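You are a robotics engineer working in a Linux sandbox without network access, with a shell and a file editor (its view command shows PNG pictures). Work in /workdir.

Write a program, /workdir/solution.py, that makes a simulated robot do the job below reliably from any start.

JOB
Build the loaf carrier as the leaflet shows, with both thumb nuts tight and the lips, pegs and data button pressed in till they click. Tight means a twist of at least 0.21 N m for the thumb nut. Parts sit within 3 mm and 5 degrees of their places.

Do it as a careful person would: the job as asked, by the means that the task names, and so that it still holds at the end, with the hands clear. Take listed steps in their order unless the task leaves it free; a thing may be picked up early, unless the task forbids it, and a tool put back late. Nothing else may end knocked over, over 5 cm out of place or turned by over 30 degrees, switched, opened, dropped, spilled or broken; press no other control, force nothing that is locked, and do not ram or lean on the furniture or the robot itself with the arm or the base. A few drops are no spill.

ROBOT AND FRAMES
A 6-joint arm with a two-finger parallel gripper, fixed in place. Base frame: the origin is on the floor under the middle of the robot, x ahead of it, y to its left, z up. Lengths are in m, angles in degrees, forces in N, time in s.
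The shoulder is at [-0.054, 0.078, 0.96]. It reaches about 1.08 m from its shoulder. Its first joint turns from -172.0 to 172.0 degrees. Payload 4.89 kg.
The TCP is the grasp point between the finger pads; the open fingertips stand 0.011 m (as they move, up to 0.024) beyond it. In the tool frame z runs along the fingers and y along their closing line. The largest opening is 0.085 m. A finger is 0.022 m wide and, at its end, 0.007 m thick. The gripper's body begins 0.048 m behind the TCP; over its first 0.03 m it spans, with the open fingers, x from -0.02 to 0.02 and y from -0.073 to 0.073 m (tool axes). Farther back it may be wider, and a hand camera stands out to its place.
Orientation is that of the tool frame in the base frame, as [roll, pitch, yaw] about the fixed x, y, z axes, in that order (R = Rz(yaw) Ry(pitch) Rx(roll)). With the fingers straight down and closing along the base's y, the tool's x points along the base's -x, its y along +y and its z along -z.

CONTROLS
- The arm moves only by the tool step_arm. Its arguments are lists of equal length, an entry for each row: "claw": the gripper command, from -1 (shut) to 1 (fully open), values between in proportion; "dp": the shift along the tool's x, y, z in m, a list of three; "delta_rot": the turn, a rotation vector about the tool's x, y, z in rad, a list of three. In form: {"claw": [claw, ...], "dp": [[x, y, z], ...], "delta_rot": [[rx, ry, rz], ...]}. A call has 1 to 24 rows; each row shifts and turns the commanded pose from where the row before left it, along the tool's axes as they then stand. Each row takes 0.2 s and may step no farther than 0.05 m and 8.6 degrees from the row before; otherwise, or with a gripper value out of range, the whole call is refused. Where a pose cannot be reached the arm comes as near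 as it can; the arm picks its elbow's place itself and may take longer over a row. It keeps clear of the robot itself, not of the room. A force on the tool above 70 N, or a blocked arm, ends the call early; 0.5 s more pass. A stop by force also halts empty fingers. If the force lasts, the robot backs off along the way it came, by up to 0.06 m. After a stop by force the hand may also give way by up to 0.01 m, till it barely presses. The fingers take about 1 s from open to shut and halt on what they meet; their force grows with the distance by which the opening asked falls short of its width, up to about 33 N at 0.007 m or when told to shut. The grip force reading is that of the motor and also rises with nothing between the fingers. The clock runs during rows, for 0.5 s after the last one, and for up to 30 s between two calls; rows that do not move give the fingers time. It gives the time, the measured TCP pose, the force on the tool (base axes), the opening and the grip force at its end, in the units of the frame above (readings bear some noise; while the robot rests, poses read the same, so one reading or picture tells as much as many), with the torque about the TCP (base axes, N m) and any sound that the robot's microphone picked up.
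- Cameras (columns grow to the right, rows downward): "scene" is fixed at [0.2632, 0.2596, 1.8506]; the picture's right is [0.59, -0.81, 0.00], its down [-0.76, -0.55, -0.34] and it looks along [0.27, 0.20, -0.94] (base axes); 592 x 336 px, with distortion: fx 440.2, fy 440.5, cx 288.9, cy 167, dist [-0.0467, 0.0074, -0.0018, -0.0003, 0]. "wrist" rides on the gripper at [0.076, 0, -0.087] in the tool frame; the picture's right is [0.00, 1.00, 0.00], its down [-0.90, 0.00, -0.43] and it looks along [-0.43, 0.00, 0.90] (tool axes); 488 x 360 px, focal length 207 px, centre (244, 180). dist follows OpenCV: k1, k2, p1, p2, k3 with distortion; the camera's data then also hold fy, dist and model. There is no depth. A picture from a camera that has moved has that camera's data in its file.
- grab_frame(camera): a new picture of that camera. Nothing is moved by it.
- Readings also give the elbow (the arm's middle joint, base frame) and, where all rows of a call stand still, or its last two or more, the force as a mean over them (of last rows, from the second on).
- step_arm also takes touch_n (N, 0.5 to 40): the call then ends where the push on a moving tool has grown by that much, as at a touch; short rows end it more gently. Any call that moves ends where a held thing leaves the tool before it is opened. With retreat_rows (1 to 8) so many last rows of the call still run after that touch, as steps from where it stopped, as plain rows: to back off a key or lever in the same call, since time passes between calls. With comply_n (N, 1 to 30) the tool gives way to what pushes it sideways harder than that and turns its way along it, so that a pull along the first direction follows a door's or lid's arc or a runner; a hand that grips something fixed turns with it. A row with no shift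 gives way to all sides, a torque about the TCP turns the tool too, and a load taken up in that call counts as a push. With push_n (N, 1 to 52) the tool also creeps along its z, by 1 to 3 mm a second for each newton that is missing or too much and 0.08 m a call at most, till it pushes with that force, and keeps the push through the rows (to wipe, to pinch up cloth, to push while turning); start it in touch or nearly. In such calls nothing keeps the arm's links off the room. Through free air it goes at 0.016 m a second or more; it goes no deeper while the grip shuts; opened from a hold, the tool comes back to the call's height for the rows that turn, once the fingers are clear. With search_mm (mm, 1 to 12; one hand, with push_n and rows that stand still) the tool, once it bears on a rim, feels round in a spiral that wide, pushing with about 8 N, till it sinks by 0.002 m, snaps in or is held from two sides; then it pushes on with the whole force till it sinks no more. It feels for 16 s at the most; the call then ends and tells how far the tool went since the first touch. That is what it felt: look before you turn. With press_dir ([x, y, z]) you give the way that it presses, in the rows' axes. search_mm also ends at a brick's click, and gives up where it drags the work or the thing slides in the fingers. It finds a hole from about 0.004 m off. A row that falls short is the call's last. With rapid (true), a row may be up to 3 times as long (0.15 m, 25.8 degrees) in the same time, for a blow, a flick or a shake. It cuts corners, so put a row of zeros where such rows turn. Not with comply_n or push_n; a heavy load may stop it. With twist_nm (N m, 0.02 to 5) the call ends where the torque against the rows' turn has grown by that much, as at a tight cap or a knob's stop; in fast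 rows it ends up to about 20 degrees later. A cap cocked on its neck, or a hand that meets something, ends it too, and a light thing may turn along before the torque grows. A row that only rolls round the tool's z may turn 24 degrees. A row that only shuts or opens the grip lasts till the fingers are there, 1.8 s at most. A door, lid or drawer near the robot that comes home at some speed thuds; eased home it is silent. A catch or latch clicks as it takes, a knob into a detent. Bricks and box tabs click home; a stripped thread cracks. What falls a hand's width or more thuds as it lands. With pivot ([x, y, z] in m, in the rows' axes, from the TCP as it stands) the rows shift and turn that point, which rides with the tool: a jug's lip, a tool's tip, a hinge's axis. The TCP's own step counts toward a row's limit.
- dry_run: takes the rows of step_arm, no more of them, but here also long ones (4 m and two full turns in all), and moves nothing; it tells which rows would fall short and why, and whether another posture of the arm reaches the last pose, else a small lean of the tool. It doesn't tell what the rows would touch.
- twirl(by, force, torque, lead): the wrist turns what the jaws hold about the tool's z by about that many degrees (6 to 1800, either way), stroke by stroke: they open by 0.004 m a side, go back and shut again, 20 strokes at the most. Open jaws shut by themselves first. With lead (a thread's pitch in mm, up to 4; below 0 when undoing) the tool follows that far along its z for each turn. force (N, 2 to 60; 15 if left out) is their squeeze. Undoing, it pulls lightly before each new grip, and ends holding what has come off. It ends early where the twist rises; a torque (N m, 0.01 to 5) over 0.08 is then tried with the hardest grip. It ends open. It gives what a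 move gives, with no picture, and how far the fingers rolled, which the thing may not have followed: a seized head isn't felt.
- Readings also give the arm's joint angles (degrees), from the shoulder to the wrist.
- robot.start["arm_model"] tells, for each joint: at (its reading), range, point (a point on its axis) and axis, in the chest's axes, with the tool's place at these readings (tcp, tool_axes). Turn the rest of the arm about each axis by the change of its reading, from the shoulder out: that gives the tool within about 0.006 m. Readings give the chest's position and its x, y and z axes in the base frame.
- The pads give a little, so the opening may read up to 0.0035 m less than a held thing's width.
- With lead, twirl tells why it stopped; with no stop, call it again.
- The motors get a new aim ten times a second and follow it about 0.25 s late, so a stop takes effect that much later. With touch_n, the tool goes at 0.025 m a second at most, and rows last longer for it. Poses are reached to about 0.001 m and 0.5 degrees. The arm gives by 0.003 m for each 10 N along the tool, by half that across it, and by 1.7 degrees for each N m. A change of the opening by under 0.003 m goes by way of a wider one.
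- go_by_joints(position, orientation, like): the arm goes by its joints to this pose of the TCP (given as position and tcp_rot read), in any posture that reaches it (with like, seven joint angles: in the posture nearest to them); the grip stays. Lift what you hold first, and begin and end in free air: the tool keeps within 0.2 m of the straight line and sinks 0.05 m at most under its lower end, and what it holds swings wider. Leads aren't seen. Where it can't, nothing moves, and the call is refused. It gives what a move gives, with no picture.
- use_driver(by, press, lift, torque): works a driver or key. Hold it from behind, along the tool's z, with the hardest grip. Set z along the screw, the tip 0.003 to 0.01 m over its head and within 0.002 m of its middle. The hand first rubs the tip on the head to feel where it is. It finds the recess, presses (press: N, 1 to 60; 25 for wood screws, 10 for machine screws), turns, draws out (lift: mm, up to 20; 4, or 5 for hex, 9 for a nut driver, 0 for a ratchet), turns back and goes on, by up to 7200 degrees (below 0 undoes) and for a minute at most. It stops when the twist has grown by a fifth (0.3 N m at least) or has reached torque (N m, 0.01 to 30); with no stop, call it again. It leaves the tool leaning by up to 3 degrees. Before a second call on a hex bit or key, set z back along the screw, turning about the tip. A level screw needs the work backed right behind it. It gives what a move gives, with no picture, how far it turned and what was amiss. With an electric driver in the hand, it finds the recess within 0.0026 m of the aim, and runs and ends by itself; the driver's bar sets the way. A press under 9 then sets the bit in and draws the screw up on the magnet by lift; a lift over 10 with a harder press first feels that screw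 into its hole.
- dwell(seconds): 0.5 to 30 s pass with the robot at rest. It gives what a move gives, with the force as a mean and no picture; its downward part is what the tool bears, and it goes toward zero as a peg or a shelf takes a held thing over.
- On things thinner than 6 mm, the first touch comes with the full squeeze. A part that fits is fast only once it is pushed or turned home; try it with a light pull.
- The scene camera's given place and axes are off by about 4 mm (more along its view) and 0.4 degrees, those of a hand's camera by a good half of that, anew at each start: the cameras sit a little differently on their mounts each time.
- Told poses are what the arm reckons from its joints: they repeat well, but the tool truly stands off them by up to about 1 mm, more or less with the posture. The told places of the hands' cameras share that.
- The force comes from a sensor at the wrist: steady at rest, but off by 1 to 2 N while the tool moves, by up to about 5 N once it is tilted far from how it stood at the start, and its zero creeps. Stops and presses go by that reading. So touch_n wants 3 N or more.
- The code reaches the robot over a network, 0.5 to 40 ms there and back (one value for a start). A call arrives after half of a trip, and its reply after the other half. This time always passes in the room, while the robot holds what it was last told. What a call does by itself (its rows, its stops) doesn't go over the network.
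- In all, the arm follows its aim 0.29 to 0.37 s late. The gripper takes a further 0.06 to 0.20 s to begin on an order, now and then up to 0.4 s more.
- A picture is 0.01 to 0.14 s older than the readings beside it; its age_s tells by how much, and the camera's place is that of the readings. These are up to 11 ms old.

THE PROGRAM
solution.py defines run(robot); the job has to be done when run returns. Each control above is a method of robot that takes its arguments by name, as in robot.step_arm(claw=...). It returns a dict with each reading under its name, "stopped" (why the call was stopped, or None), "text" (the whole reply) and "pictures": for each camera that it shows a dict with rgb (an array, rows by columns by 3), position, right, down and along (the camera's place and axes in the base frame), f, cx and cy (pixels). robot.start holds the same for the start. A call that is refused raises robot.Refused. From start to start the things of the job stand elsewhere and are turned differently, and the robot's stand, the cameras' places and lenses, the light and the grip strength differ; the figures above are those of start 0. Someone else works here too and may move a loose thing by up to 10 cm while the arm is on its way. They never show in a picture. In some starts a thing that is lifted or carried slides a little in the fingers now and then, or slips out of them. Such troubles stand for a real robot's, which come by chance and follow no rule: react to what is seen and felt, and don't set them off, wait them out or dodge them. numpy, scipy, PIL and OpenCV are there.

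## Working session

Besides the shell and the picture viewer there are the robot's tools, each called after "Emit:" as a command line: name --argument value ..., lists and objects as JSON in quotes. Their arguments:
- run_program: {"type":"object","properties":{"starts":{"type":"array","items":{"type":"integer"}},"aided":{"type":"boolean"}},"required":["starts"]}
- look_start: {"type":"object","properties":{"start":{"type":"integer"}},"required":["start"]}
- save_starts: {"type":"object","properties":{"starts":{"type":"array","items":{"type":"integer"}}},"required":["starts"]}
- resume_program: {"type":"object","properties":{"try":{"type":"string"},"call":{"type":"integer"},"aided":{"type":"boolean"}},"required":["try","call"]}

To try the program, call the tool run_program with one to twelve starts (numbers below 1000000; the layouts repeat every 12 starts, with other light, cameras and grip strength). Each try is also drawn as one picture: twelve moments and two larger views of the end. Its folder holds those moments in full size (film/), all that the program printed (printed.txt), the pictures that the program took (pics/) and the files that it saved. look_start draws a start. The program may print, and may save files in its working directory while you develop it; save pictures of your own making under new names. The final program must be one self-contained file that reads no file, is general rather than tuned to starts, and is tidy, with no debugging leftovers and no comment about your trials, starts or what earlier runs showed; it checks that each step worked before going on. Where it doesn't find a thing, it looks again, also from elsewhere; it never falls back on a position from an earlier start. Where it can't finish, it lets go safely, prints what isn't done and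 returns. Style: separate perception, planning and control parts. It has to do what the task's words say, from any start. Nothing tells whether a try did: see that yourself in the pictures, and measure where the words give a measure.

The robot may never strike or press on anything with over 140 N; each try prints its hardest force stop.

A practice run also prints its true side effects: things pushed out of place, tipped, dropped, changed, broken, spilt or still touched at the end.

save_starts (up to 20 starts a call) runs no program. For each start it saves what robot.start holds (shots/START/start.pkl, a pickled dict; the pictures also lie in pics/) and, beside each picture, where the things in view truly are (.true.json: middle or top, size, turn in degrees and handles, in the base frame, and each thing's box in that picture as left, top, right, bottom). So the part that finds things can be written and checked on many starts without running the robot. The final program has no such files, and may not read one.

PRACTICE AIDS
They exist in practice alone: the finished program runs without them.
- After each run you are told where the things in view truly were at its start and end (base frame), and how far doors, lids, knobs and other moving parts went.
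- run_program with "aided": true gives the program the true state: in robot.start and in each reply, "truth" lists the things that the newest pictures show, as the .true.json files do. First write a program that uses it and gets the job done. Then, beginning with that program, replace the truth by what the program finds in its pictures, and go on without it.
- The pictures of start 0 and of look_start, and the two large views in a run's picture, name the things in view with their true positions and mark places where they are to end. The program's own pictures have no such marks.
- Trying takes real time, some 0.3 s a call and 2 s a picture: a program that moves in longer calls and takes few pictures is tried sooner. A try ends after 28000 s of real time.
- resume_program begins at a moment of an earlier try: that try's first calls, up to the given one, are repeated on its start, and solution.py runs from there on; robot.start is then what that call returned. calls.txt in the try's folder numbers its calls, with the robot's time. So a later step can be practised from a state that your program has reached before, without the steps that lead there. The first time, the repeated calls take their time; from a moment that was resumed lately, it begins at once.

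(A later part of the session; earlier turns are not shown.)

```bash
cd /workdir && cat src/30_fit.py src/45_scene.py
```

```text
# ======================================================================
# Perception, part 1: pictures and the fitting of shapes to them
# ======================================================================

class Thing:
    """A thing in the room. While it is held, `grip` is its pose in the tool frame."""

    def __init__(self, kind, T, shape=None):
        self.kind, self.T, self.shape = kind, T, shape or SHAPES[kind]
        self.grip = None
        self.place = None           # its pose on the floor, once it is mounted
        self.fast = False           # clicked in or screwed tight, if it needs to be
        self.match = 0.0            # how well the pictures agreed with it the last time
        self.doubt = 0.4            # a poorer match than this calls for a closer look
        self.failed = set()         # the holds that have not worked on it where it lies

    @property
    def p(self):
        return self.T[:3, 3]

    @property
    def middle(self):
        return apply(self.T, self.shape.middle)

    def pose_in(self, view):
        return self.T if self.grip is None else view.tool @ self.grip

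    def solids(self, view=None):
        return self.shape.solids.moved(self.T if view is None else self.pose_in(view))


class Mount:
    """How the hand's camera truly sits, relative to its told pose."""

    def __init__(self):
        self.error = np.eye(4)


class View:
    """One picture of the hand's camera with the tool's pose and opening."""

    def __init__(self, picture, tool, opening, mount):
        axes = np.stack([picture[k] for k in ('right', 'down', 'along')], 1)
        self.told = pose(picture['position'], Rotation.from_matrix(axes).as_matrix())
        self.tool, self.opening, self.mount = tool, round(float(opening), 4), mount
        self.f, self.centre = picture['f'], np.array([picture['cx'], picture['cy']]) - PIXEL_ORIGIN
        self.rgb = np.ascontiguousarray(picture['rgb'][:, :, :3])
        self.size = np.array(self.rgb.shape[1::-1])
        self._slopes = self._hand = self.colours = None

    @property
    def camera(self):
        return self.told @ self.mount.error

    @property
    def eye(self):
        return self.camera[:3, 3]

    def project(self, points):
        """Pixel coordinates and depth."""
        q = apply(inverse(self.camera), points)
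        depth = np.maximum(q[..., 2], 1e-3)
        return self.centre + self.f * q[..., :2] / depth[..., None], q[..., 2]

    def rays(self, pixels):
        xy = (np.asarray(pixels, float) - self.centre) / self.f
        return np.concatenate([xy, np.ones_like(xy[..., :1])], -1) @ self.camera[:3, :3].T

    def on_level(self, pixels, z):
        d = self.rays(pixels)
        return self.eye + d * ((z - self.eye[2]) / np.minimum(d[..., 2], -1e-3))[..., None]

    def inside(self, pixels, depth, border=4):
        return (depth > 0.02) & ((pixels > border) & (pixels < self.size - 1 - border)).all(axis=-1)

    def hand(self, with_palm=True):
        """The hand's solids in the base frame."""
        return Solids.join([finger_solids(self.opening)] + [PALM] * with_palm).moved(self.tool)

    def hand_mask(self):
        """The pixels that the hand covers, with a rim."""
        if self._hand is None:
            self._hand = self.cover(self.hand().grown(0.002))
        return self._hand

    def cover(self, solids):
        """The pixels that some solids cover."""
        mask = np.zeros(self.rgb.shape[:2], np.uint8)
        a = np.arange(12) * np.pi / 6
        ring = np.stack([np.cos(a), np.sin(a)], 1)
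        drum = np.array([(x, y, z) for x, y in ring for z in (-1, 1)])
        cube = np.array(list(itertools.product((-1, 1), repeat=3)))
        to_camera = inverse(self.camera)
        for T, half, is_round in zip(solids.frames, solids.halves, solids.rounds):
            q = apply(to_camera @ T, half * (drum if is_round else cube))
            front, behind = q[q[:, 2] > 0.01], q[q[:, 2] <= 0.01, None]
            if len(front):
                cut = front + (behind - front) * (front[:, 2:] - 0.01) / (front - behind)[..., 2:]
                q = np.vstack([front, cut.reshape(-1, 3)])
                pixels = self.centre + self.f * q[:, :2] / q[:, 2:]
                cv2.fillConvexPoly(mask, cv2.convexHull(np.round(pixels * 4).astype(np.int32)), 1,
                                   shift=2)
        return mask > 0

    def slopes(self, pixels, normals):
        """The colour's slope across and along edges with the given normals."""
        if self._slopes is None:
            image = self.rgb.astype(np.float32)
            self._slopes = [ndimage.gaussian_filter(image, (0.8, 0.8, 0), order=order)
                            for order in ((0, 1, 0), (1, 0, 0))]
        gx, gy = (sample(g, pixels, cv2.INTER_CUBIC) for g in self._slopes)
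        nx, ny = normals[..., :1], normals[..., 1:]
        return gx * nx + gy * ny, gy * nx - gx * ny


PIXEL_ORIGIN = 0.5


def sample(image, pixels, method=cv2.INTER_LINEAR):
    shape = pixels.shape[:-1]
    flat = pixels.reshape(-1, 2).astype(np.float32)
    count = len(flat)
    flat = np.concatenate([flat, np.zeros((-count % 256 or (0 if count else 256), 2), np.float32)])
    out = cv2.remap(image, flat.reshape(-1, 256, 2), None, method)
    return out.reshape((-1,) + image.shape[2:])[:count].reshape(shape + image.shape[2:])


class Edges:
    """The edge points of one thing that one view should show."""

    def __init__(self, thing, view, others):
        self.thing, self.view = thing, view
        T, eye = thing.pose_in(view), view.eye
        local, tangents, inward = thing.shape.outline(apply(inverse(T), eye))
        points = apply(T, local)
        pixels, depth = view.project(points)
        keep = np.flatnonzero(view.inside(pixels, depth))
        if len(keep) and thing.shape is not PADS:
            nearer = points[keep] + 0.0012 * unit(eye - points[keep])
            blockers = [thing.solids(view).grown(-0.0002)]
            blockers += [o.solids(view).grown(0.0003) for o in others if o is not thing]
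            blockers.append(view.hand(with_palm=thing.grip is None).grown(0.0012))
            keep = keep[~Solids.join(blockers).hide(eye, nearer)]
        points, pixels = points[keep], pixels[keep]
        along = view.project(points + 1e-4 * tangents[keep] @ T[:3, :3].T)[0] - pixels
        self.normals = unit(along)[:, ::-1] * (1, -1)
        into = view.project(points + 1e-4 * inward[keep] @ T[:3, :3].T)[0] - pixels
        self.dark_side = np.sign((into * self.normals).sum(axis=1)) * inward[keep].any(axis=1)
        self.local = local[keep]
        self.weight = self._distinctness(pixels)
        if thing.grip is not None and thing.shape is not PADS:
            self.weight *= 0.4 + 1.6 * self.normals[:, 1] ** 2      # a slide moves the cross edges

    def _distinctness(self, pixels):
        """Edges with a parallel one close beside them blur together and count little."""
        weight = np.ones(len(pixels))
        if len(pixels) > 1:
            i, j = cKDTree(pixels).query_pairs(5.0, output_type='ndarray').T
            across = np.abs(((pixels[i] - pixels[j]) * self.normals[i]).sum(axis=1))
            parallel = np.abs((self.normals[i] * self.normals[j]).sum(axis=1)) > 0.97
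            close = parallel & (across > 0.5) & (across < 2.8)
            close &= (self.dark_side[i] == 0) | (self.dark_side[j] == 0)
            weight[i[close]] = weight[j[close]] = 0.15
        return weight

    def __len__(self):
        return len(self.local)

    def strength(self, pixels):
        """Edge strength at pixels (..., point, 2), zero where the edge runs another way."""
        across, along = self.view.slopes(pixels, self.normals)
        size = np.sqrt((across ** 2).mean(axis=-1))
        wrong = self.dark_side * across.mean(axis=-1) > 0
        return np.where(wrong | (np.sqrt((along ** 2).mean(axis=-1)) > 0.9 * size), 0, size)

    def scores(self, poses):
        """For each pose of the thing, how many of the points lie on edges of the picture."""
        points = self.local @ poses[:, :3, :3].transpose(0, 2, 1) + poses[:, None, :3, 3]
        s = self.strength(self.view.project(points)[0])
        return (np.maximum(s - 0.8, 0) / (s + 2.5)) @ self.weight

    def match(self, radius):
        """Looks along each normal for the picture's edge."""
        pixels = self.view.project(apply(self.thing.pose_in(self.view), self.local))[0]
        steps = np.arange(-radius - 0.5, radius + 0.51, 0.5)
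        s = self.strength(pixels + steps[:, None, None] * self.normals)
        peak = (s[1:-1] >= s[:-2]) & (s[1:-1] > s[2:]) & (s[1:-1] > 1.5)
        merit = peak * np.sqrt(s[1:-1]) * np.exp(-(steps[1:-1, None] / radius) ** 2)
        k, n = merit.argmax(axis=0) + 1, np.arange(len(self))
        a, b, c = s[k - 1, n], s[k, n], s[k + 1, n]
        offset = steps[k] + 0.25 * np.clip((a - c) / np.minimum(a - 2 * b + c, -1e-6), -1, 1)
        self.target = pixels + offset[:, None] * self.normals
        self.found = merit.max(axis=0) > 0
        self.trust = self.found * self.weight * np.minimum(b / 8, 1) ** 2
        self.offset = offset

    def equations(self):
        """Residuals (pixels) and their slopes by the thing's pose and by the camera's."""
        view, T = self.view, self.thing.pose_in(self.view)
        points = apply(T, self.local)
        q = apply(inverse(view.camera), points)
        xy = q[:, :2] / q[:, 2:]
        residual = ((view.centre + view.f * xy - self.target) * self.normals).sum(axis=1)
        d = np.column_stack([self.normals, -(self.normals * xy).sum(axis=1)]) * view.f / q[:, 2:]
        d_local = d @ view.camera[:3, :3].T @ T[:3, :3]
        return (residual, np.hstack([d_local, np.cross(self.local, d_local)]),
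                -np.hstack([d, np.cross(q, d)]))


def nudged(T, step):
    return T @ pose(step[:3], Rotation.from_rotvec(step[3:]).as_matrix())


def difference(T0, T):
    D = inverse(T0) @ T
    return np.r_[D[:3, 3], Rotation.from_matrix(D[:3, :3]).as_rotvec()]


def freedom(shift, angle, axes=None, pivot=(0, 0, 0)):
    """Prior information on a pose: how far (m, degrees) it may move along and about
    some axes through a pivot, both given in the thing's own frame."""
    sigma = np.r_[np.broadcast_to(shift, 3), np.radians(np.broadcast_to(angle, 3))]
    A = np.eye(3) if axes is None else np.asarray(axes).T
    to_axes = np.block([[A, -A @ np.cross(np.eye(3), pivot)], [np.zeros((3, 3)), A]])
    scaled = to_axes / np.maximum(sigma, 1e-6)[:, None]
    return scaled.T @ scaled


def on_bench(thing, shift=0.02, spin=20.0, rise=0.0, tilt=0.0):
    """Prior for a thing that can slide and spin on a level surface."""
    return freedom((shift, shift, rise), (tilt, tilt, spin), axes=thing.T[:3, :3].T,
                   pivot=apply(inverse(thing.T), thing.middle))


EDGE_NOISE = 0.8        # pixels; generous, as neighbouring points err alike


def fit(priors, views, others=(), radii=(5, 3, 2, 1.5), mount=None):
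    """Moves the things in `priors` till their edges lie on those in the views.
    With `mount` the camera's seat is fitted too."""
    things = list(priors)
    slot = {t: slice(6 * i, 6 * i + 6) for i, t in enumerate(things)}
    n = 6 * len(things) + 6
    seat = slice(n - 6, n)
    state = lambda t: t.T if t.grip is None else t.grip
    first = {t: state(t) for t in things}
    everything = list(dict.fromkeys([*others, *things]))
    for round_, radius in enumerate(radii):
        if round_ % 2 == 0:
            edges = [Edges(t, v, everything) for v in views for t in things]
            edges = [e for e in edges if len(e)]
        for e in edges:
            e.match(radius)
        for _ in range(3):
            H, g = np.zeros((n, n)), np.zeros(n)
            for t in things:
                H[slot[t], slot[t]] = priors[t]
                g[slot[t]] = priors[t] @ difference(first[t], state(t))
            H[seat, seat] = freedom(0.003, 0.4) if mount else np.eye(6)
            if mount:
                g[seat] = H[seat, seat] @ difference(np.eye(4), mount.error)
            for e in edges:
                residual, by_thing, by_camera = e.equations()
                w = e.trust / (1 + (residual / (0.3 * radius)) ** 2) / EDGE_NOISE ** 2
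                J = np.hstack([by_thing, by_camera * bool(mount)])
                index = np.r_[slot[e.thing], seat]
                H[np.ix_(index, index)] += J.T @ (w[:, None] * J)
                g[index] += J.T @ (w * residual)
            step = -np.linalg.solve(H, g)
            for t in things:
                if t.grip is None:
                    t.T = nudged(t.T, step[slot[t]])
                else:
                    t.grip = nudged(t.grip, step[slot[t]])
            if mount:
                mount.error = nudged(mount.error, step[seat])


def grid(*spans):
    """All combinations of offsets, from (reach, step) for each of the six coordinates."""
    ticks = [np.arange(-round(reach / step), round(reach / step) + 1) * step if reach else [0.0]
             for reach, step in spans]
    return np.array(list(itertools.product(*ticks)))


def motions(offsets, pivot):
    """Rigid motions about a pivot, from rows of shifts (m) and rotation vectors (degrees)."""
    M = np.tile(np.eye(4), (len(offsets), 1, 1))
    M[:, :3, :3] = Rotation.from_rotvec(np.radians(offsets[:, 3:])).as_matrix()
    M[:, :3, 3] = pivot + offsets[:, :3] - M[:, :3, :3] @ pivot
    return M


def scores(thing, views, others, moves):
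    """How many of a thing's edge points lie on edges after each of some moves (given in the
    tool frame if it is held), and how many points there are."""
    total, count = np.zeros(len(moves)), 0.0
    for view in views:
        edges = Edges(thing, view, others)
        if len(edges):
            poses = moves @ thing.T if thing.grip is None else view.tool @ moves @ thing.grip
            total += np.concatenate([edges.scores(part) for part in
                                     np.array_split(poses, len(poses) * len(edges) // 200000 + 1)])
            count += edges.weight.sum()
    return total, max(count, 1.0)


def sweep(thing, views, others, moves, penalty=0.0):
    """Makes the best of some moves. Returns the share of the points that then lie on edges."""
    total, count = scores(thing, views, others, moves)
    best = np.argmax(total - penalty)
    if thing.grip is None:
        thing.T = moves[best] @ thing.T
    else:
        thing.grip = moves[best] @ thing.grip
    return total[best] / count


# ======================================================================
# Perception, part 3: keeping track of the scene
# ======================================================================

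class Scene:
    """What is believed to stand where."""

    def __init__(self, things=(), bench=None):
        self.things, self.bench = list(things), bench

    def loose(self, *kinds):
        return [t for t in self.things if t.kind in kinds and t.place is None]

    def mounted(self, *kinds):
        return [t for t in self.things if t.place is not None and t.kind in (kinds or PLACES)]

    def one(self, kind):
        return next(iter(self.loose(kind)), None)

    @property
    def floor(self):
        return self.one('floor')

    def missing(self, kind):
        return len(PLACES[kind]) - len(self.loose(kind)) - len(self.mounted(kind))

    def free_places(self, kind):
        taken = [t.place for t in self.mounted(kind)]
        return [pose(p) for p in PLACES[kind] if not any(np.allclose(pose(p), T) for T in taken)]

    def free_slots(self, kind):
        """The rack that has slots for a kind of part, and those of them that are empty."""
        for name, slots in SLOTS.items():
            rack, poses = self.one(name), [pose(p) for k, p in slots if k == kind]
            if rack and poses:
                standing = [t.p for t in self.loose(kind) if t.grip is None]
                return rack, [T for T in poses if all(np.linalg.norm((rack.T @ T)[:3, 3] - p) > 0.01
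                                                      for p in standing)]
        return None, []

    def mount(self, thing, place, fast=False):
        thing.place, thing.T = pose(place[:3, 3]), self.floor.T @ pose(place[:3, 3])
        thing.fast = fast or thing.kind not in SNAPS + ('nut',)

    def set_floor(self, T):
        self.floor.T = T
        for thing in self.mounted():
            thing.T = T @ thing.place

    def assembly(self):
        """The floor with all that is fast on it as one thing, and the other things."""
        shape, fast = Shape().add(SHAPES['floor'], np.eye(4)), [t for t in self.mounted() if t.fast]
        for thing in fast:
            shape.add(thing.shape, thing.place)
        return (Thing('floor', self.floor.T, shape),
                [t for t in self.things if t is not self.floor and t not in fast])


FIXTURES = ('floor', 'rail', 'rod rack', 'plate rack', 'leaflet')
WORKSPACE = ((0.1, -1.1), (1.3, 1.2))
FLOOR_MATCH = 0.3
SEATED = 0.002
SLIDE_MARGIN = 0.035    # how much better a view has to agree with a slide than with none
PINCH = np.array([0, 0, 0.012])     # where the pads bear, in the tool frame


def unlikeliness(offsets, *sigmas):
    """A sweep's penalty for offsets that are large beside the expected ones."""
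    return 0.3 * ((offsets / sigmas) ** 2).sum(axis=1)


class Eyes:
    """Takes pictures with the hand's camera and keeps the scene up to date with them."""

    def __init__(self, robot, arm, scene):
        self.robot, self.arm, self.scene, self.mount = robot, arm, scene, Mount()
        first = View(robot.start['pictures']['wrist'], arm.tool, arm.opening, self.mount)
        self.seat = inverse(arm.tool) @ first.told
        self.palette = None

    def look(self):
        picture = self.robot.grab_frame(camera='wrist')['pictures']['wrist']
        view = View(picture, None, self.arm.opening, self.mount)
        view.tool = view.told @ inverse(self.seat)
        for thing in self.scene.things:
            thing.T = thing.pose_in(view)
        return view

    # ---- finding --------------------------------------------------------

    def find_fixtures(self, views):
        """Finds the bench and the large things on it. Returns the kinds that are still missing."""
        scene, self.palette = self.scene, Palette(views)
        finder = Finder(self.palette, views, scene.things)
        scene.bench = finder.overview(*WORKSPACE, 0.004).bench()
        for kind in FIXTURES:
            T = None if scene.one(kind) else finder.fixture(
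                kind, stocked(kind), finder.overview(*WORKSPACE, 0.004), scene.bench)
            if T is not None:
                scene.things += [Thing(kind, T)] + [Thing('rest', T)] * (kind == 'rail')
                scene.things += [Thing(part, T @ pose(p)) for part, p in STOCK.get(kind, ())]
        return [kind for kind in FIXTURES if not scene.one(kind)]

    def calibrate(self, views):
        """Fits the camera's seat to the open pads and the large things, then the others one by one."""
        pads = Thing('pads', views[0].tool, PADS)
        pads.grip = np.eye(4)
        offsets = grid((0.005, 0.0005), (0.005, 0.0005), (0.011, 0.001), *[(0, 1)] * 3)
        offsets[:, :3] = offsets[:, :3] @ self.seat[:3, :3].T
        sweep(pads, views[::3], (), motions(offsets, PINCH))
        self.mount.error = inverse(pads.grip @ self.seat) @ self.seat @ self.mount.error
        pads.grip = np.eye(4)
        large = self.scene.loose('floor', 'rod rack', 'plate rack', 'end plate')
        priors = {t: on_bench(t, rise=0.00005, tilt=0.01) for t in large}
        fit({pads: freedom(0, 0), **priors}, views, self.scene.things, (5, 3, 2, 2, 1.5, 1.5), self.mount)
        for thing in self.scene.things:
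            if thing not in large:
                self.track(thing, nearest_views(views, thing.middle, 6), 0.006)

    def find_missing(self, views, least=POOR_MATCH):
        """Adds as many of the missing parts as the views show, and returns them."""
        scene, known = self.scene, len(self.scene.things)
        finder = Finder(self.palette, views, scene.things)
        low, high = scene.bench.min(axis=0)[0] - 0.03, scene.bench.max(axis=0)[0] + 0.03
        for kind in PLACES:
            self._find_standing(kind, views)
            if scene.missing(kind):
                overview = finder.overview(low, high, 0.003)
                found = finder.parts(kind, scene.missing(kind), overview, scene.bench)
                scene.things += [t for t in found if t.match > least]
        return scene.things[known:]

    def _find_standing(self, kind, views):
        """Adds missing parts that stand in a rack or in a free place of the carrier."""
        scene = self.scene
        rack, slots = scene.free_slots(kind)
        places = [(rack, T) for T in slots]
        if all(not scene.free_places(k) for k in itertools.takewhile(lambda k: k != kind, PLACES)):
            places += [(scene.floor, T) for T in scene.free_places(kind)]
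        for base, T in places:
            thing = Thing(kind, base.T @ T)
            near = nearest_views(views, thing.middle, 4)
            height = self.height(thing, near) if scene.missing(kind) and near else None
            if height is not None and thing.match > GOOD_MATCH:
                scene.things.append(thing)
                if base is scene.floor:
                    scene.mount(thing, T)
                    thing.fast &= height < SEATED

    def reconsider(self, thing, views):
        """Checks a part against some views. It is found anew if it has moved a little,
        and struck off if it is not there."""
        scene, near = self.scene, nearest_views(views, thing.middle, 4)
        if not near:
            return
        if thing.place is not None:
            height = self.height(thing, near)
            if height is None:
                scene.things.remove(thing)
            elif height > SEATED:
                thing.fast = False
        elif self.track(thing, near) < FINE_MATCH + 0.05:
            scene.things.remove(thing)
            found = Finder(self.palette, views, scene.things).identify(thing.kind, thing.middle[:2])
            if found and found.match > thing.match + 0.03:
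                thing.T, thing.match, thing.failed = found.T, found.match, set()
            if thing.match > POOR_MATCH:
                scene.things.append(thing)

    def find_floor(self, views):
        """Finds the floor anew after it has been moved far. Tells whether it was found."""
        whole, others = self.scene.assembly()
        finder = Finder(self.palette, views, others)
        T = finder.fixture('floor', whole.shape, finder.overview(*WORKSPACE, 0.004), self.scene.bench)
        if T is not None:
            self.scene.set_floor(T)
        return T is not None

    # ---- tracking -------------------------------------------------------

    def track(self, thing, views, reach=0.004):
        """Corrects the pose of a thing that should be about where it is believed to be."""
        if not views:
            return 0.0
        size = np.linalg.norm(np.ptp(apply(thing.T, thing.shape.skin)[:, :2], axis=0))
        spin = 0 if thing.kind in ROUND and tilt(thing.T) < 8 else min(np.degrees(reach / size), 6)
        offsets = slid(reach, reach / 5, spin=spin)
        sweep(thing, views, self.scene.things, motions(offsets, thing.middle),
              unlikeliness(offsets, reach, reach, 1, 1, 1, spin + 0.01))
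        fit({thing: on_bench(thing, 0.002, spin / 2, 0.0001, 0.02)}, views, self.scene.things,
            (1.5, 1.2))
        thing.match = self.palette.likeness(thing, views, self.scene.things)
        return thing.match

    def track_floor(self, views, reach=0.003, spin=0.15):
        """Corrects the floor's pose; returns the share of its edges that were found."""
        whole, others = self.scene.assembly()
        offsets = slid(reach, min(reach / 4, 0.0015), spin=spin * (spin > 0.3))
        sweep(whole, views, others, motions(offsets, whole.p),
              unlikeliness(offsets, reach / 3, reach / 3, 1, 1, 1, spin))
        fit({whole: on_bench(whole, reach / 2, spin, 0.00003, 0.003)}, views, others,
            (2.5, 1.5, 1.2) if reach > 0.005 else (1.5, 1.2))
        match = sweep(whole, views, others, STAY)
        if match > FLOOR_MATCH:
            self.scene.set_floor(whole.T)
        return match

    def height(self, thing, views):
        """How far a part stands above its pose, up to its entry; None if it is not there."""
        probe, others = Thing(thing.kind, thing.T), [t for t in self.scene.things if t is not thing]
        offsets = grid((0.0008, 0.0008), (0.0008, 0.0008), (0.018, 0.0006), *[(0, 1)] * 3)
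        offsets = offsets[(offsets[:, 2] > -0.002) & (offsets[:, 2] < ENTRY[thing.kind] + 0.001)]
        sweep(probe, views, others, motions(offsets, probe.p),
              unlikeliness(offsets, 0.0004, 0.0004, 0.01, 1, 1, 1))
        thing.match = self.palette.likeness(probe, views, others)
        return probe.p[2] - thing.p[2] if thing.match > POOR_MATCH else None


class Grip:
    """Follows the pose of a held part in the fingers. The pads centre and square the part,
    so it can only shift and turn in the plane between them."""

    def __init__(self, thing):
        self.thing, self.start, self.views = thing, thing.grip, []
        self.touched = False        # whether it has been pushed against something since the last view

    def update(self, view):
        """Takes in a new view. Tells whether the part has slid since the one before."""
        thing = self.thing
        near = grid((0.002, 0.0004), (0, 1), (0.0008, 0.0004), (0, 1), (0.3, 0.3), (0, 1))
        stay, merit = self._best(view, near, unlikeliness(near, 0.006, 1, 0.004, 1, 2, 1))
        slide, rival = self._best(view, *self._slides([v.tool for v in self.views[-1:] + [view]]))
        has_slid = rival > merit + SLIDE_MARGIN
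        if has_slid or not self.views:
            self.start, self.views = (slide if has_slid else stay) @ thing.grip, []
        self.views, self.touched = self.views[-2:] + [view], False
        thing.grip = self.start
        prior = freedom((0.0005, 0.0002, 0.0005), (0.1, 0.5 if has_slid else 0.1, 0.2),
                        axes=thing.grip[:3, :3].T, pivot=apply(inverse(thing.grip), PINCH))
        fit({thing: prior}, self.views, (), (1.5, 1.2))
        if has_slid:
            self.start = thing.grip
        thing.match = sweep(thing, [view], (), STAY)
        return has_slid

    def _best(self, view, offsets, costs):
        """The best move in the fingers near one of some offsets, and its merit."""
        def merits():
            total, count = scores(self.thing, [view], (), motions(offsets, PINCH))
            return total / count - costs

        best = np.argsort(-merits())[:60]
        fine = grid((0.00025, 0.00025), (0, 1), (0.00025, 0.00025), (0, 1), (0.2, 0.2), (0, 1))
        offsets = (offsets[best, None] + fine).reshape(-1, 6)
        costs = (costs[best, None] + unlikeliness(fine, 0.006, 1, 0.006, 1, 5, 1)).ravel()
        merit = merits()
        return motions(offsets[[merit.argmax()]], PINCH)[0], merit.max()

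    def _slides(self, tools):
        """The ways in which the part may have slid between some tool poses, and their costs.
        Its weight draws it down and turns it; a push may also drive it up."""
        downs = np.array([unit(-T[2, :3] * (1, 0, 1)) for T in tools])
        arm = apply(self.thing.grip, self.thing.shape.middle) - PINCH
        swing = min(0.4 + 300 * np.abs(np.cross(downs, arm)[:, 1]).max() + 6 * self.touched, 10)
        stray = 0.001 + 0.002 * np.linalg.norm(downs[0] - downs[-1])
        offsets = grid((2.5 * stray, 0.0007), (0, 1), (0.024, 0.0007), (0, 1),
                       (3 * swing, min(swing / 2, 0.7)), (0, 1))
        offsets = offsets[offsets[:, 2] > (-0.014 if self.touched else -0.001)]
        cost = unlikeliness(offsets, 8 * stray, 1, 0.1, 1, 8 * swing, 1)
        down = unit(downs.sum(axis=0))
        offsets[:, :3] = offsets[:, :3] @ [np.cross(Y, down), Y, down]
        return offsets, cost
```

```bash
cd /workdir && cat src/70_arm.py src/75_hand.py
```

```text
# ======================================================================
# Control, part 1: the arm
# ======================================================================

class Trouble(Exception):
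    """A step has not gone as planned; `where` is a point that is worth another look."""

    def __init__(self, what, where=None):
        super().__init__(what)
        self.where = where


class Arm:
    """Turns poses into rows, and keeps track of the pose that the arm has been told."""

    def __init__(self, robot):
        self.robot = robot
        self.heard = ''
        self.held = None            # the width of what the fingers should be holding
        self._read(robot.start)
        self.aim = self.tool
        self.order_opening(self.opening)

    def order_opening(self, opening):
        """Sets the opening that goes with the next rows."""
        self.claw = float(np.clip(2 * opening / FULL_OPENING - 1, -1, 1))

    def _read(self, reply):
        R = Rotation.from_euler('xyz', reply['tcp_rot'], degrees=True).as_matrix()
        self.tool = pose(reply['position'], R)
        self.force, self.torque = np.array(reply['force']), np.array(reply['torque'])
        self.opening = reply['width']
        self.heard += f" {reply.get('heard', '')}"
        return reply.get('stopped') or ('out of reach' if 'out of reach' in reply['text'] else None)

    def _rows(self, poses):
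        steps = np.array([difference(a, b) for a, b in zip([self.aim] + poses, poses)])
        return {'claw': [self.claw] * len(poses), 'dp': steps[:, :3].tolist(),
                'delta_rot': steps[:, 3:].tolist()}

    def _thinned(self, path, stride):
        """As few poses of a dense path as the rows allow, with a gentle start and end."""
        rows, last = [], self.aim
        for i, T in enumerate(path):
            to_go = gap(T, path[-1])[0]
            limit = min(stride, 0.012 * (len(rows) + 1), 0.012 + 0.5 * to_go)
            ahead = gap(last, path[i + 1]) if i + 1 < len(path) else (np.inf, np.inf)
            if ahead[0] > limit or ahead[1] > 8.4:
                rows.append(T)
                last = T
        return rows

    def run(self, poses, **options):
        """Runs one row per pose. Returns why the arm stopped early, or None."""
        for i in range(0, len(poses), 24):
            chunk = poses[i:i + 24]
            stop = self._read(self.robot.step_arm(**self._rows(chunk), **options))
            if stop and "on the row's line" in stop:
                way = chunk[-1][:3, 3] - self.aim[:3, 3]
                share = (self.tool[:3, 3] - self.aim[:3, 3]) @ way / max(way @ way, 1e-8)
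                self.aim = blend(self.aim, chunk[-1], share)
            else:
                self.aim = self.tool if stop or 'push_n' in options else chunk[-1]
            if self.held and self.opening < self.held - 0.003:
                raise Trouble('a part has slipped in the fingers', self.tool[:3, 3])
            if stop:
                return stop
        return None

    def follow(self, path):
        rows = self._thinned(path, 0.045)
        return self.run(rows + rows[-1:] * 2)

    def straight(self, goal, step=0.01, rest=0, **options):
        distance, angle = gap(self.aim, goal)
        count = int(max(distance / step, angle / 8)) + 1
        rows = [blend(self.aim, goal, s) for s in np.linspace(0, 1, count + 1)[1:]]
        return self.run(rows + rows[-1:] * rest, **options)

    def level_with(self, z):
        return shifted(self.aim, (z - self.aim[2, 3]) * Z)

    def resync(self):
        """At rest in free air the tool stands where it has been told to."""
        distance, angle = gap(self.aim, self.tool)
        if distance > 0.002 or angle > 1.0:
            self.aim = self.tool

    def settle(self, goal):
        """Goes to a pose close by and corrects the aim once, as the joints stick a little."""
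        self.straight(goal, rest=1)
        distance, angle = gap(self.tool, goal)
        if distance > 0.0005 or angle > 0.25:
            self.straight(nudged(self.aim, 0.8 * difference(self.tool, goal)), rest=1)

    def search(self):
        """Feels round in a spiral, pushing straight down, till the held part sinks."""
        self.run([self.aim] * 2, push_n=3, search_mm=4, press_dir=(-self.aim[2, :3]).tolist())

    def set_opening(self, opening):
        self.held = None
        self.order_opening(opening)
        self.run([self.aim])

    def twirl(self, degrees, torque):
        """Turns a nut. Tells whether the twist has risen to the torque."""
        stop = self._read(self.robot.twirl(by=degrees, lead=PITCH * np.sign(degrees), torque=torque))
        self.aim = self.tool
        self.order_opening(self.opening)
        return bool(stop) and 'rose to the torque' in stop


# ======================================================================
# Control, part 2: fitting a held part by feel
# ======================================================================

GIVE = 3000.0           # N/m; how the arm gives along the tool
PROBES = {'peg': (7, 20), 'button': (7, 20), 'rail': (8, 14), 'end plate': (7, 12, 17)}
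ON_THREAD = 0.0105      # a nut that stands lower than this is past the end of its rod
RAIL_BLOCKED = 0.33     # N m about the TCP when one end of the rail bears on a tie rod
PAST_THREAD = 0.112     # an end plate that stands lower than this is on the plain part of its rod


def pecks(pitch, count):
    """Offsets on a honeycomb, nearest first; the first coordinate is the less certain one."""
    points = [(i + j / 2, 0.866 * j) for i in range(-5, 6) for j in range(-3, 4)]
    return pitch * np.array(sorted(points, key=lambda p: np.hypot(p[0] / 1.5, p[1]))[:count])


class Fitter:
    """Brings a held part down to its seat; `seat` is the tool's pose once it is there."""

    def __init__(self, arm, thing, seat, entry):
        self.arm, self.thing, self.seat, self.entry = arm, thing, seat, entry
        self.goal = seat @ thing.grip
        self.slack = 0.0025 if thing.kind == 'rail' else 0.004
        self.hindered = False

    @property
    def height(self):
        return self.arm.tool[2, 3] - self.seat[2, 3]

    def _trouble(self, what):
        return Trouble(f'the {self.thing.kind} {what}', self.goal[:3, 3])

    def lower(self, height, force, step=0.002):
        """Goes down to a height over the seat, or till it pushes with a force."""
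        return self.arm.straight(self.arm.level_with(self.seat[2, 3] + height), step, touch_n=force)

    def push(self, height=0.0, step=0.002):
        """Pushes down with rising forces. Tells whether the part has got to a height."""
        for force in PROBES.get(self.thing.kind, (7, 10)):
            self.lower(height - 0.003 - force / GIVE, force, step)
            if self.height < height + self.slack:
                return True
        self.hindered = True
        return False

    def work_in(self, height=0.0, step=0.002):
        """Pushes down to a height, feeling round for the hole wherever the part bears on a rim."""
        last = np.inf
        while not self.push(height, step):
            if self.height > last - 0.002:
                raise self._trouble('does not go in')
            last = self.height
            self.arm.search()

    def peck(self, starts, attempt):
        """Makes an attempt from one pose after the other, till one of them works."""
        arm = self.arm
        for i, start in enumerate(starts):
            if i:
                arm.straight(arm.level_with(start[2, 3]), 0.006)
                arm.straight(start)
            if attempt():
                return
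        raise self._trouble('does not go in')

    def line_up(self, tool):
        self.arm.straight(tool, 0.004, touch_n=7)
        if self.arm.tool[2, 3] > tool[2, 3] + 0.003:
            raise self._trouble('meets something too early')
        self.arm.settle(tool)

    def set_down(self):
        """Stands the part on a flat surface."""
        self.line_up(shifted(self.seat, 0.01 * Z))
        self.lower(-0.012, 4)

    def insert(self):
        kind = self.thing.kind
        if kind == 'rail':
            self.thread_rail()
        else:
            self.line_up(shifted(self.seat, (self.entry + 0.005) * Z))
        if kind == 'nut':
            across = unit(self.arm.aim[:3, 0] * (1, 1, 0))
            self.peck([shifted(self.arm.aim, a * across + b * np.cross(Z, across))
                       for a, b in pecks(0.0012, 9)], self.roll_on)
        elif self.entry == TIE_TOP:
            self.thread_plate()
        else:
            self.work_in()

    def click(self):
        """Presses ever harder till the part clicks. Tells whether it has."""
        for force in (15, 25, 33):
            if 'snap' not in self.arm.heard:
                self.lower(-0.003 - force / GIVE, force)
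        return 'snap' in self.arm.heard

    def roll_on(self):
        """Rolls a nut, pushing lightly, till it sinks to where the thread takes it."""
        arm = self.arm
        self.lower(0.003, 4)
        axis = apply(arm.aim, self.thing.grip[:3, 3])
        arm.run([turned(arm.aim, Z, -8 * k, axis) for k in range(1, 12)], push_n=5)
        return self.height < ON_THREAD

    def thread_plate(self):
        """Puts an end plate over its tie rod, slides it down and swings it on to the dowel."""
        self.work_in(PAST_THREAD)
        self.work_in(DOWEL_HEIGHT + 0.01, 0.005)
        rod, start = apply(self.goal, (FENCE_X, 0, 0)), self.arm.level_with(self.seat[2, 3] + 0.02)
        self.peck([turned(start, Z, swing, rod) for swing in (0, 0.8, -0.8, 1.6, -1.6, 2.6, -2.6)],
                  self.push)

    def thread_rail(self):
        """Puts the rail over the tie rods, one end after the other. An end that bears on
        its rod shows as a torque, long before the force is large enough to be felt."""
        arm, across, along = self.arm, self.goal[:3, 0], self.goal[:3, 1]
        end = apply(self.goal, (0, END_Y, 0))

        def slanted(tool, drop):
            return turned(tool, across, np.degrees(drop / (2 * END_Y)), end + self.entry * Z)

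        def sinks(pose_at):
            free, start = arm.torque @ across, arm.aim
            for depth in (0.003, 0.005, 0.007, 0.009):
                arm.run([pose_at(start, depth)])
                if abs(arm.torque @ across - free) > RAIL_BLOCKED:
                    return False
            return True

        self.line_up(slanted(shifted(self.seat, (self.entry + 0.003) * Z), -0.009))
        self.peck([shifted(arm.aim, a * across + b * along) for a, b in pecks(0.0009, 23)],
                  lambda: sinks(lambda tool, depth: shifted(tool, -depth * Z)))
        self.peck([shifted(turned(arm.aim, Z, np.degrees(a / (2 * END_Y)), end), 0.4 * b * along)
                   for a, b in pecks(0.0009, 23)], lambda: sinks(slanted))


# ======================================================================
# Control, part 3: taking, carrying and fastening parts
# ======================================================================

TIGHT = 0.3             # N m
NUT_OPENING = 0.048


class Hand:
    """Moves about the scene and works on it, checking each step."""

    def __init__(self, arm, eyes, planner, scene):
        self.arm, self.eyes, self.planner, self.scene = arm, eyes, planner, scene
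        self.load = self.grip = self.site = None
        self.tries = 0

    def space(self, opening=None):
        return self.planner.space(self.arm.opening if opening is None else opening, self.load)

    def go(self, goal, opening=None):
        """Goes to a pose round all that is known, opening or shutting empty fingers meanwhile."""
        arm, space = self.arm, self.space(opening)
        if opening is not None and space.clearance(arm.aim, 0.005) < 0.004:
            self.rise()
        path = space.route(arm.aim, goal)
        if path is None:
            self.rise()
            path = space.route(arm.aim, goal)
        if path is None:
            raise Trouble('there is no free way')
        if opening is not None:
            arm.order_opening(opening)
        if arm.follow(path):
            raise Trouble('the arm was stopped on its way', arm.tool[:3, 3])
        arm.resync()

    def rise(self, by=0.05, step=0.012):
        goal = self.space().raised(self.arm.aim, self.arm.aim[2, 3] + by)
        if goal is not None:
            self.arm.straight(goal, step, rest=1)

    def back_off(self):
        self.arm.aim = self.arm.tool
        self.arm.straight(backed(self.arm.aim), 0.012, rest=2)

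    def close_on(self, tool, width, name, slack=0.003):
        """Comes in along the fingers and shuts them on something of a given width."""
        arm, opening = self.arm, self.arm.opening
        arm.straight(backed(tool, 0.034))
        arm.straight(tool, 0.005, touch_n=8)
        fault = 'out of reach or blocked' if gap(arm.tool, tool)[0] > 0.003 else None
        if not fault:
            arm.set_opening(0.0)
            fault = None if -0.004 < arm.opening - width < slack else 'not between the fingers'
        if fault:
            arm.set_opening(opening)
            self.back_off()
            raise Trouble(f'the {name} is {fault}', tool[:3, 3])

    # ---- carrying -------------------------------------------------------

    def carry(self, move):
        self.take(move.thing, move.pick, move.hold)
        self.deliver(move.site)

    def take(self, thing, pick, hold):
        arm, eyes = self.arm, self.eyes
        thing.T = thing.T @ pick.spin
        relative = inverse(thing.T) @ pick.tool
        self.go(backed(pick.tool), pick.opening)
        if eyes.track(thing, [eyes.look()]) < thing.doubt:
            thing.doubt *= 0.7
            raise Trouble(f'the {thing.kind} does not look as expected', thing.middle)
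        thing.failed.add(id(hold))
        skew = angle_between(relative[:3, 1], hold.tool[:3, 1])
        self.close_on(thing.T @ relative, hold.width, thing.kind, 0.003 + 0.0006 * skew)
        thing.grip = aligned(inverse(arm.tool) @ thing.T, hold)
        self.load, self.grip, self.site, self.tries = thing, Grip(thing), None, 0
        arm.held = min(hold.width, arm.opening)
        arm.straight(shifted(arm.aim, PULL_OUT * Z), 0.006, rest=2)
        for _ in range(4):
            if arm.opening > hold.width + 0.002:        # still held askew by its slot
                self.grip.touched = True
                self.rise(0.01, 0.003)
        self.grip.update(eyes.look())

    def deliver(self, site):
        """Puts the held part on one of a site's goals and lets it go."""
        arm, thing, self.site = self.arm, self.load, site
        drop = self.hover(site)
        goal = frame_of(site) @ drop.goal @ drop.spin
        fitter = Fitter(arm, thing, goal @ inverse(thing.grip), site.entry)
        mounting, arm.heard, clicked = site.base is self.scene.floor, '', False
        try:
            fitter.insert() if site.entry else fitter.set_down()
            if mounting and thing.kind in SNAPS:
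                clicked = fitter.click()
                if not clicked and not self.tries and fitter.height < 0.001:
                    raise Trouble(f'the {thing.kind} does not click', goal[:3, 3])
            elif fitter.hindered:
                self.check_grip(goal)
        except Trouble:
            arm.held, self.grip.touched = None, True
            arm.straight(arm.level_with(fitter.seat[2, 3] + site.entry + HOVER), 0.008)
            raise
        self.let_go(goal)
        if mounting:
            self.scene.mount(thing, drop.goal, clicked)
        if mounting and thing.kind == 'nut':
            return self.tighten(thing)
        self.back_off()
        if mounting:
            self.check_seat(thing)
        elif self.eyes.track(thing, [self.eyes.look()]) < GOOD_MATCH:
            raise Trouble(f'the {thing.kind} has not stayed as it was put', thing.middle)

    def hover(self, site):
        """Holds the part over its goal, and looks at both till they are as expected."""
        thing, eyes = self.load, self.eyes
        for _ in range(4):
            drop = self.planner.drop(thing, thing.grip, self.arm.opening, site)
            if drop is None:
                raise Trouble(f'the {thing.kind} cannot be put down as it is held')

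            def over():
                seat = frame_of(site) @ drop.goal @ drop.spin @ inverse(thing.grip)
                return shifted(seat, (site.entry + HOVER) * Z)

            self.go(over())
            view = eyes.look()
            self.grip.update(view)
            if site.base is self.scene.floor:
                self.check_floor(view)
            distance, angle = gap(over(), self.arm.tool)
            if distance < 0.006 and angle < 3:
                return drop
        raise Trouble(f'the {thing.kind} keeps moving in the fingers')

    def let_go(self, at):
        self.arm.set_opening(self.arm.opening + 2 * RELEASE)
        self.arm.aim = self.arm.tool
        self.load.T, self.load.grip, self.load.failed = at, None, set()
        self.load = None

    def put_down(self, point):
        """Lowers the part as it is held over a point of the bench, and lets go at the touch."""
        arm, thing = self.arm, self.load
        R = turn(Z, heading(point - self.planner.chain.base[:2]) - heading(-arm.aim[:3, 0]))
        R = R @ arm.aim[:3, :3]
        low = thing.shape.extent(R @ thing.grip[:3, :3])[0][2] + (R @ thing.grip[:3, 3])[2]
        self.go(pose((*point, BENCH_Z + 0.06 - min(low, -0.03)), R))
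        arm.straight(arm.level_with(BENCH_Z), 0.004, touch_n=4)
        self.let_go(arm.tool @ thing.grip)
        self.back_off()
        raise Trouble(f'the {thing.kind} has been put down unsteadily', thing.middle)

    def take_stock(self):
        """After a setback: finds out whether the part is still held, and strikes it off if not."""
        arm = self.arm
        if self.load:
            arm.held = None
            arm.run([arm.aim] * 3)
            if arm.opening > 0.004:
                arm.held = arm.opening
            else:
                self.scene.things.remove(self.load)
                self.load = None
        arm.resync()

    # ---- checking and fastening -----------------------------------------

    def check_grip(self, goal):
        """Makes sure that the held part has gone in, and has not just slid in the fingers."""
        self.grip.touched = True
        self.grip.update(self.eyes.look())
        distance, angle = gap(self.arm.tool @ self.load.grip, goal)
        if distance > 0.006 or angle > 5:
            raise Trouble(f'the {self.load.kind} has slid in the fingers', goal[:3, 3])

    def check_floor(self, view):
        if self.eyes.track_floor([view]) < FLOOR_MATCH:
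            raise Trouble('the floor is not where it was', self.scene.floor.p)

    def height_of(self, thing):
        """How far a mounted part stands over its seat."""
        view = self.eyes.look()
        self.check_floor(view)
        height = self.eyes.height(thing, [view])
        if height is None:
            raise Trouble(f'the {thing.kind} is not seen in its place', thing.middle)
        return height

    def check_seat(self, thing):
        if self.height_of(thing) > SEATED and thing.kind not in SNAPS:
            thing.fast = False

    def fasten(self, thing):
        if thing.kind == 'nut':
            above = self.planner.over_nut(shifted(thing.T, 0.007 * Z))
            self.go(backed(above), NUT_OPENING)
            self.tighten(thing)
        else:
            self.press(thing)

    def press(self, thing):
        """Presses a part home with the shut fingertips. If it will not go, it counts as loose."""
        arm = self.arm
        top = apply(thing.T, (0, 0, thing.shape.skin[:, 2].max()))
        tool = self.planner.reach_for(top + 0.008 * Z, 0.0, 0.0, (0, 15, 30), without=[thing])
        if tool is None:
            raise Trouble(f'the {thing.kind} cannot be pressed')
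        self.go(shifted(tool, 0.03 * Z), 0.0)
        arm.heard, force = '', 38 if thing.kind in SNAPS else 12
        arm.straight(shifted(tool, -(0.011 + force / GIVE) * Z), 0.003, touch_n=force)
        arm.straight(shifted(tool, 0.04 * Z), rest=2)
        height = self.height_of(thing)
        thing.fast = 'snap' in arm.heard or height < (SEATED / 2 if thing.kind in SNAPS else SEATED)
        if not thing.fast:
            thing.place, thing.T = None, shifted(thing.T, height * Z)

    def tighten(self, nut):
        """Screws a nut down from its rod's end till the twist rises and it sits on the rail."""
        arm, tight = self.arm, False
        arm.set_opening(NUT_OPENING)
        try:
            for _ in range(8):
                height = self.height_of(nut)
                if tight and height < SEATED:
                    nut.fast = True
                    return
                tool = self.planner.over_nut(shifted(nut.T, height * Z), heading(-arm.aim[:3, 0]))
                if gap(arm.tool, tool)[0] > 0.01 and arm.straight(backed(tool, 0.004), 0.005, touch_n=8):
                    break
                arm.settle(tool)
                if tight:
                    arm.twirl(-270, 2 * TIGHT)
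                tight = arm.twirl(1800, TIGHT)
            raise Trouble('the nut does not get tight', nut.middle)
        finally:
            last_joint = np.degrees(self.planner.chain.joints(arm.aim)[0][0, 5])
            arm.straight(turned(backed(arm.aim), Z, 0.15 * last_joint), rest=1)

    def pull_floor(self, drag):
        """Takes the floor by a tie rod and slides it over the bench."""
        arm, floor = self.arm, self.scene.floor
        tool = self.planner.pull(self.scene, drag.rod, drag.shift)
        if tool is None:
            raise Trouble('the tie rod cannot be taken')
        relative = inverse(floor.T) @ tool
        self.go(backed(tool), ROD_OPENING)
        self.check_floor(self.eyes.look())
        self.close_on(floor.T @ relative, 0.008, 'tie rod')
        before = arm.tool[:3, 3]
        arm.straight(shifted(arm.aim, drag.shift), 0.004, touch_n=35)
        *_, after = dragged(floor.T, drag.rod, (arm.tool[:3, 3] - before) * (1, 1, 0))
        self.scene.set_floor(after)
        arm.set_opening(ROD_OPENING)
        self.back_off()
```

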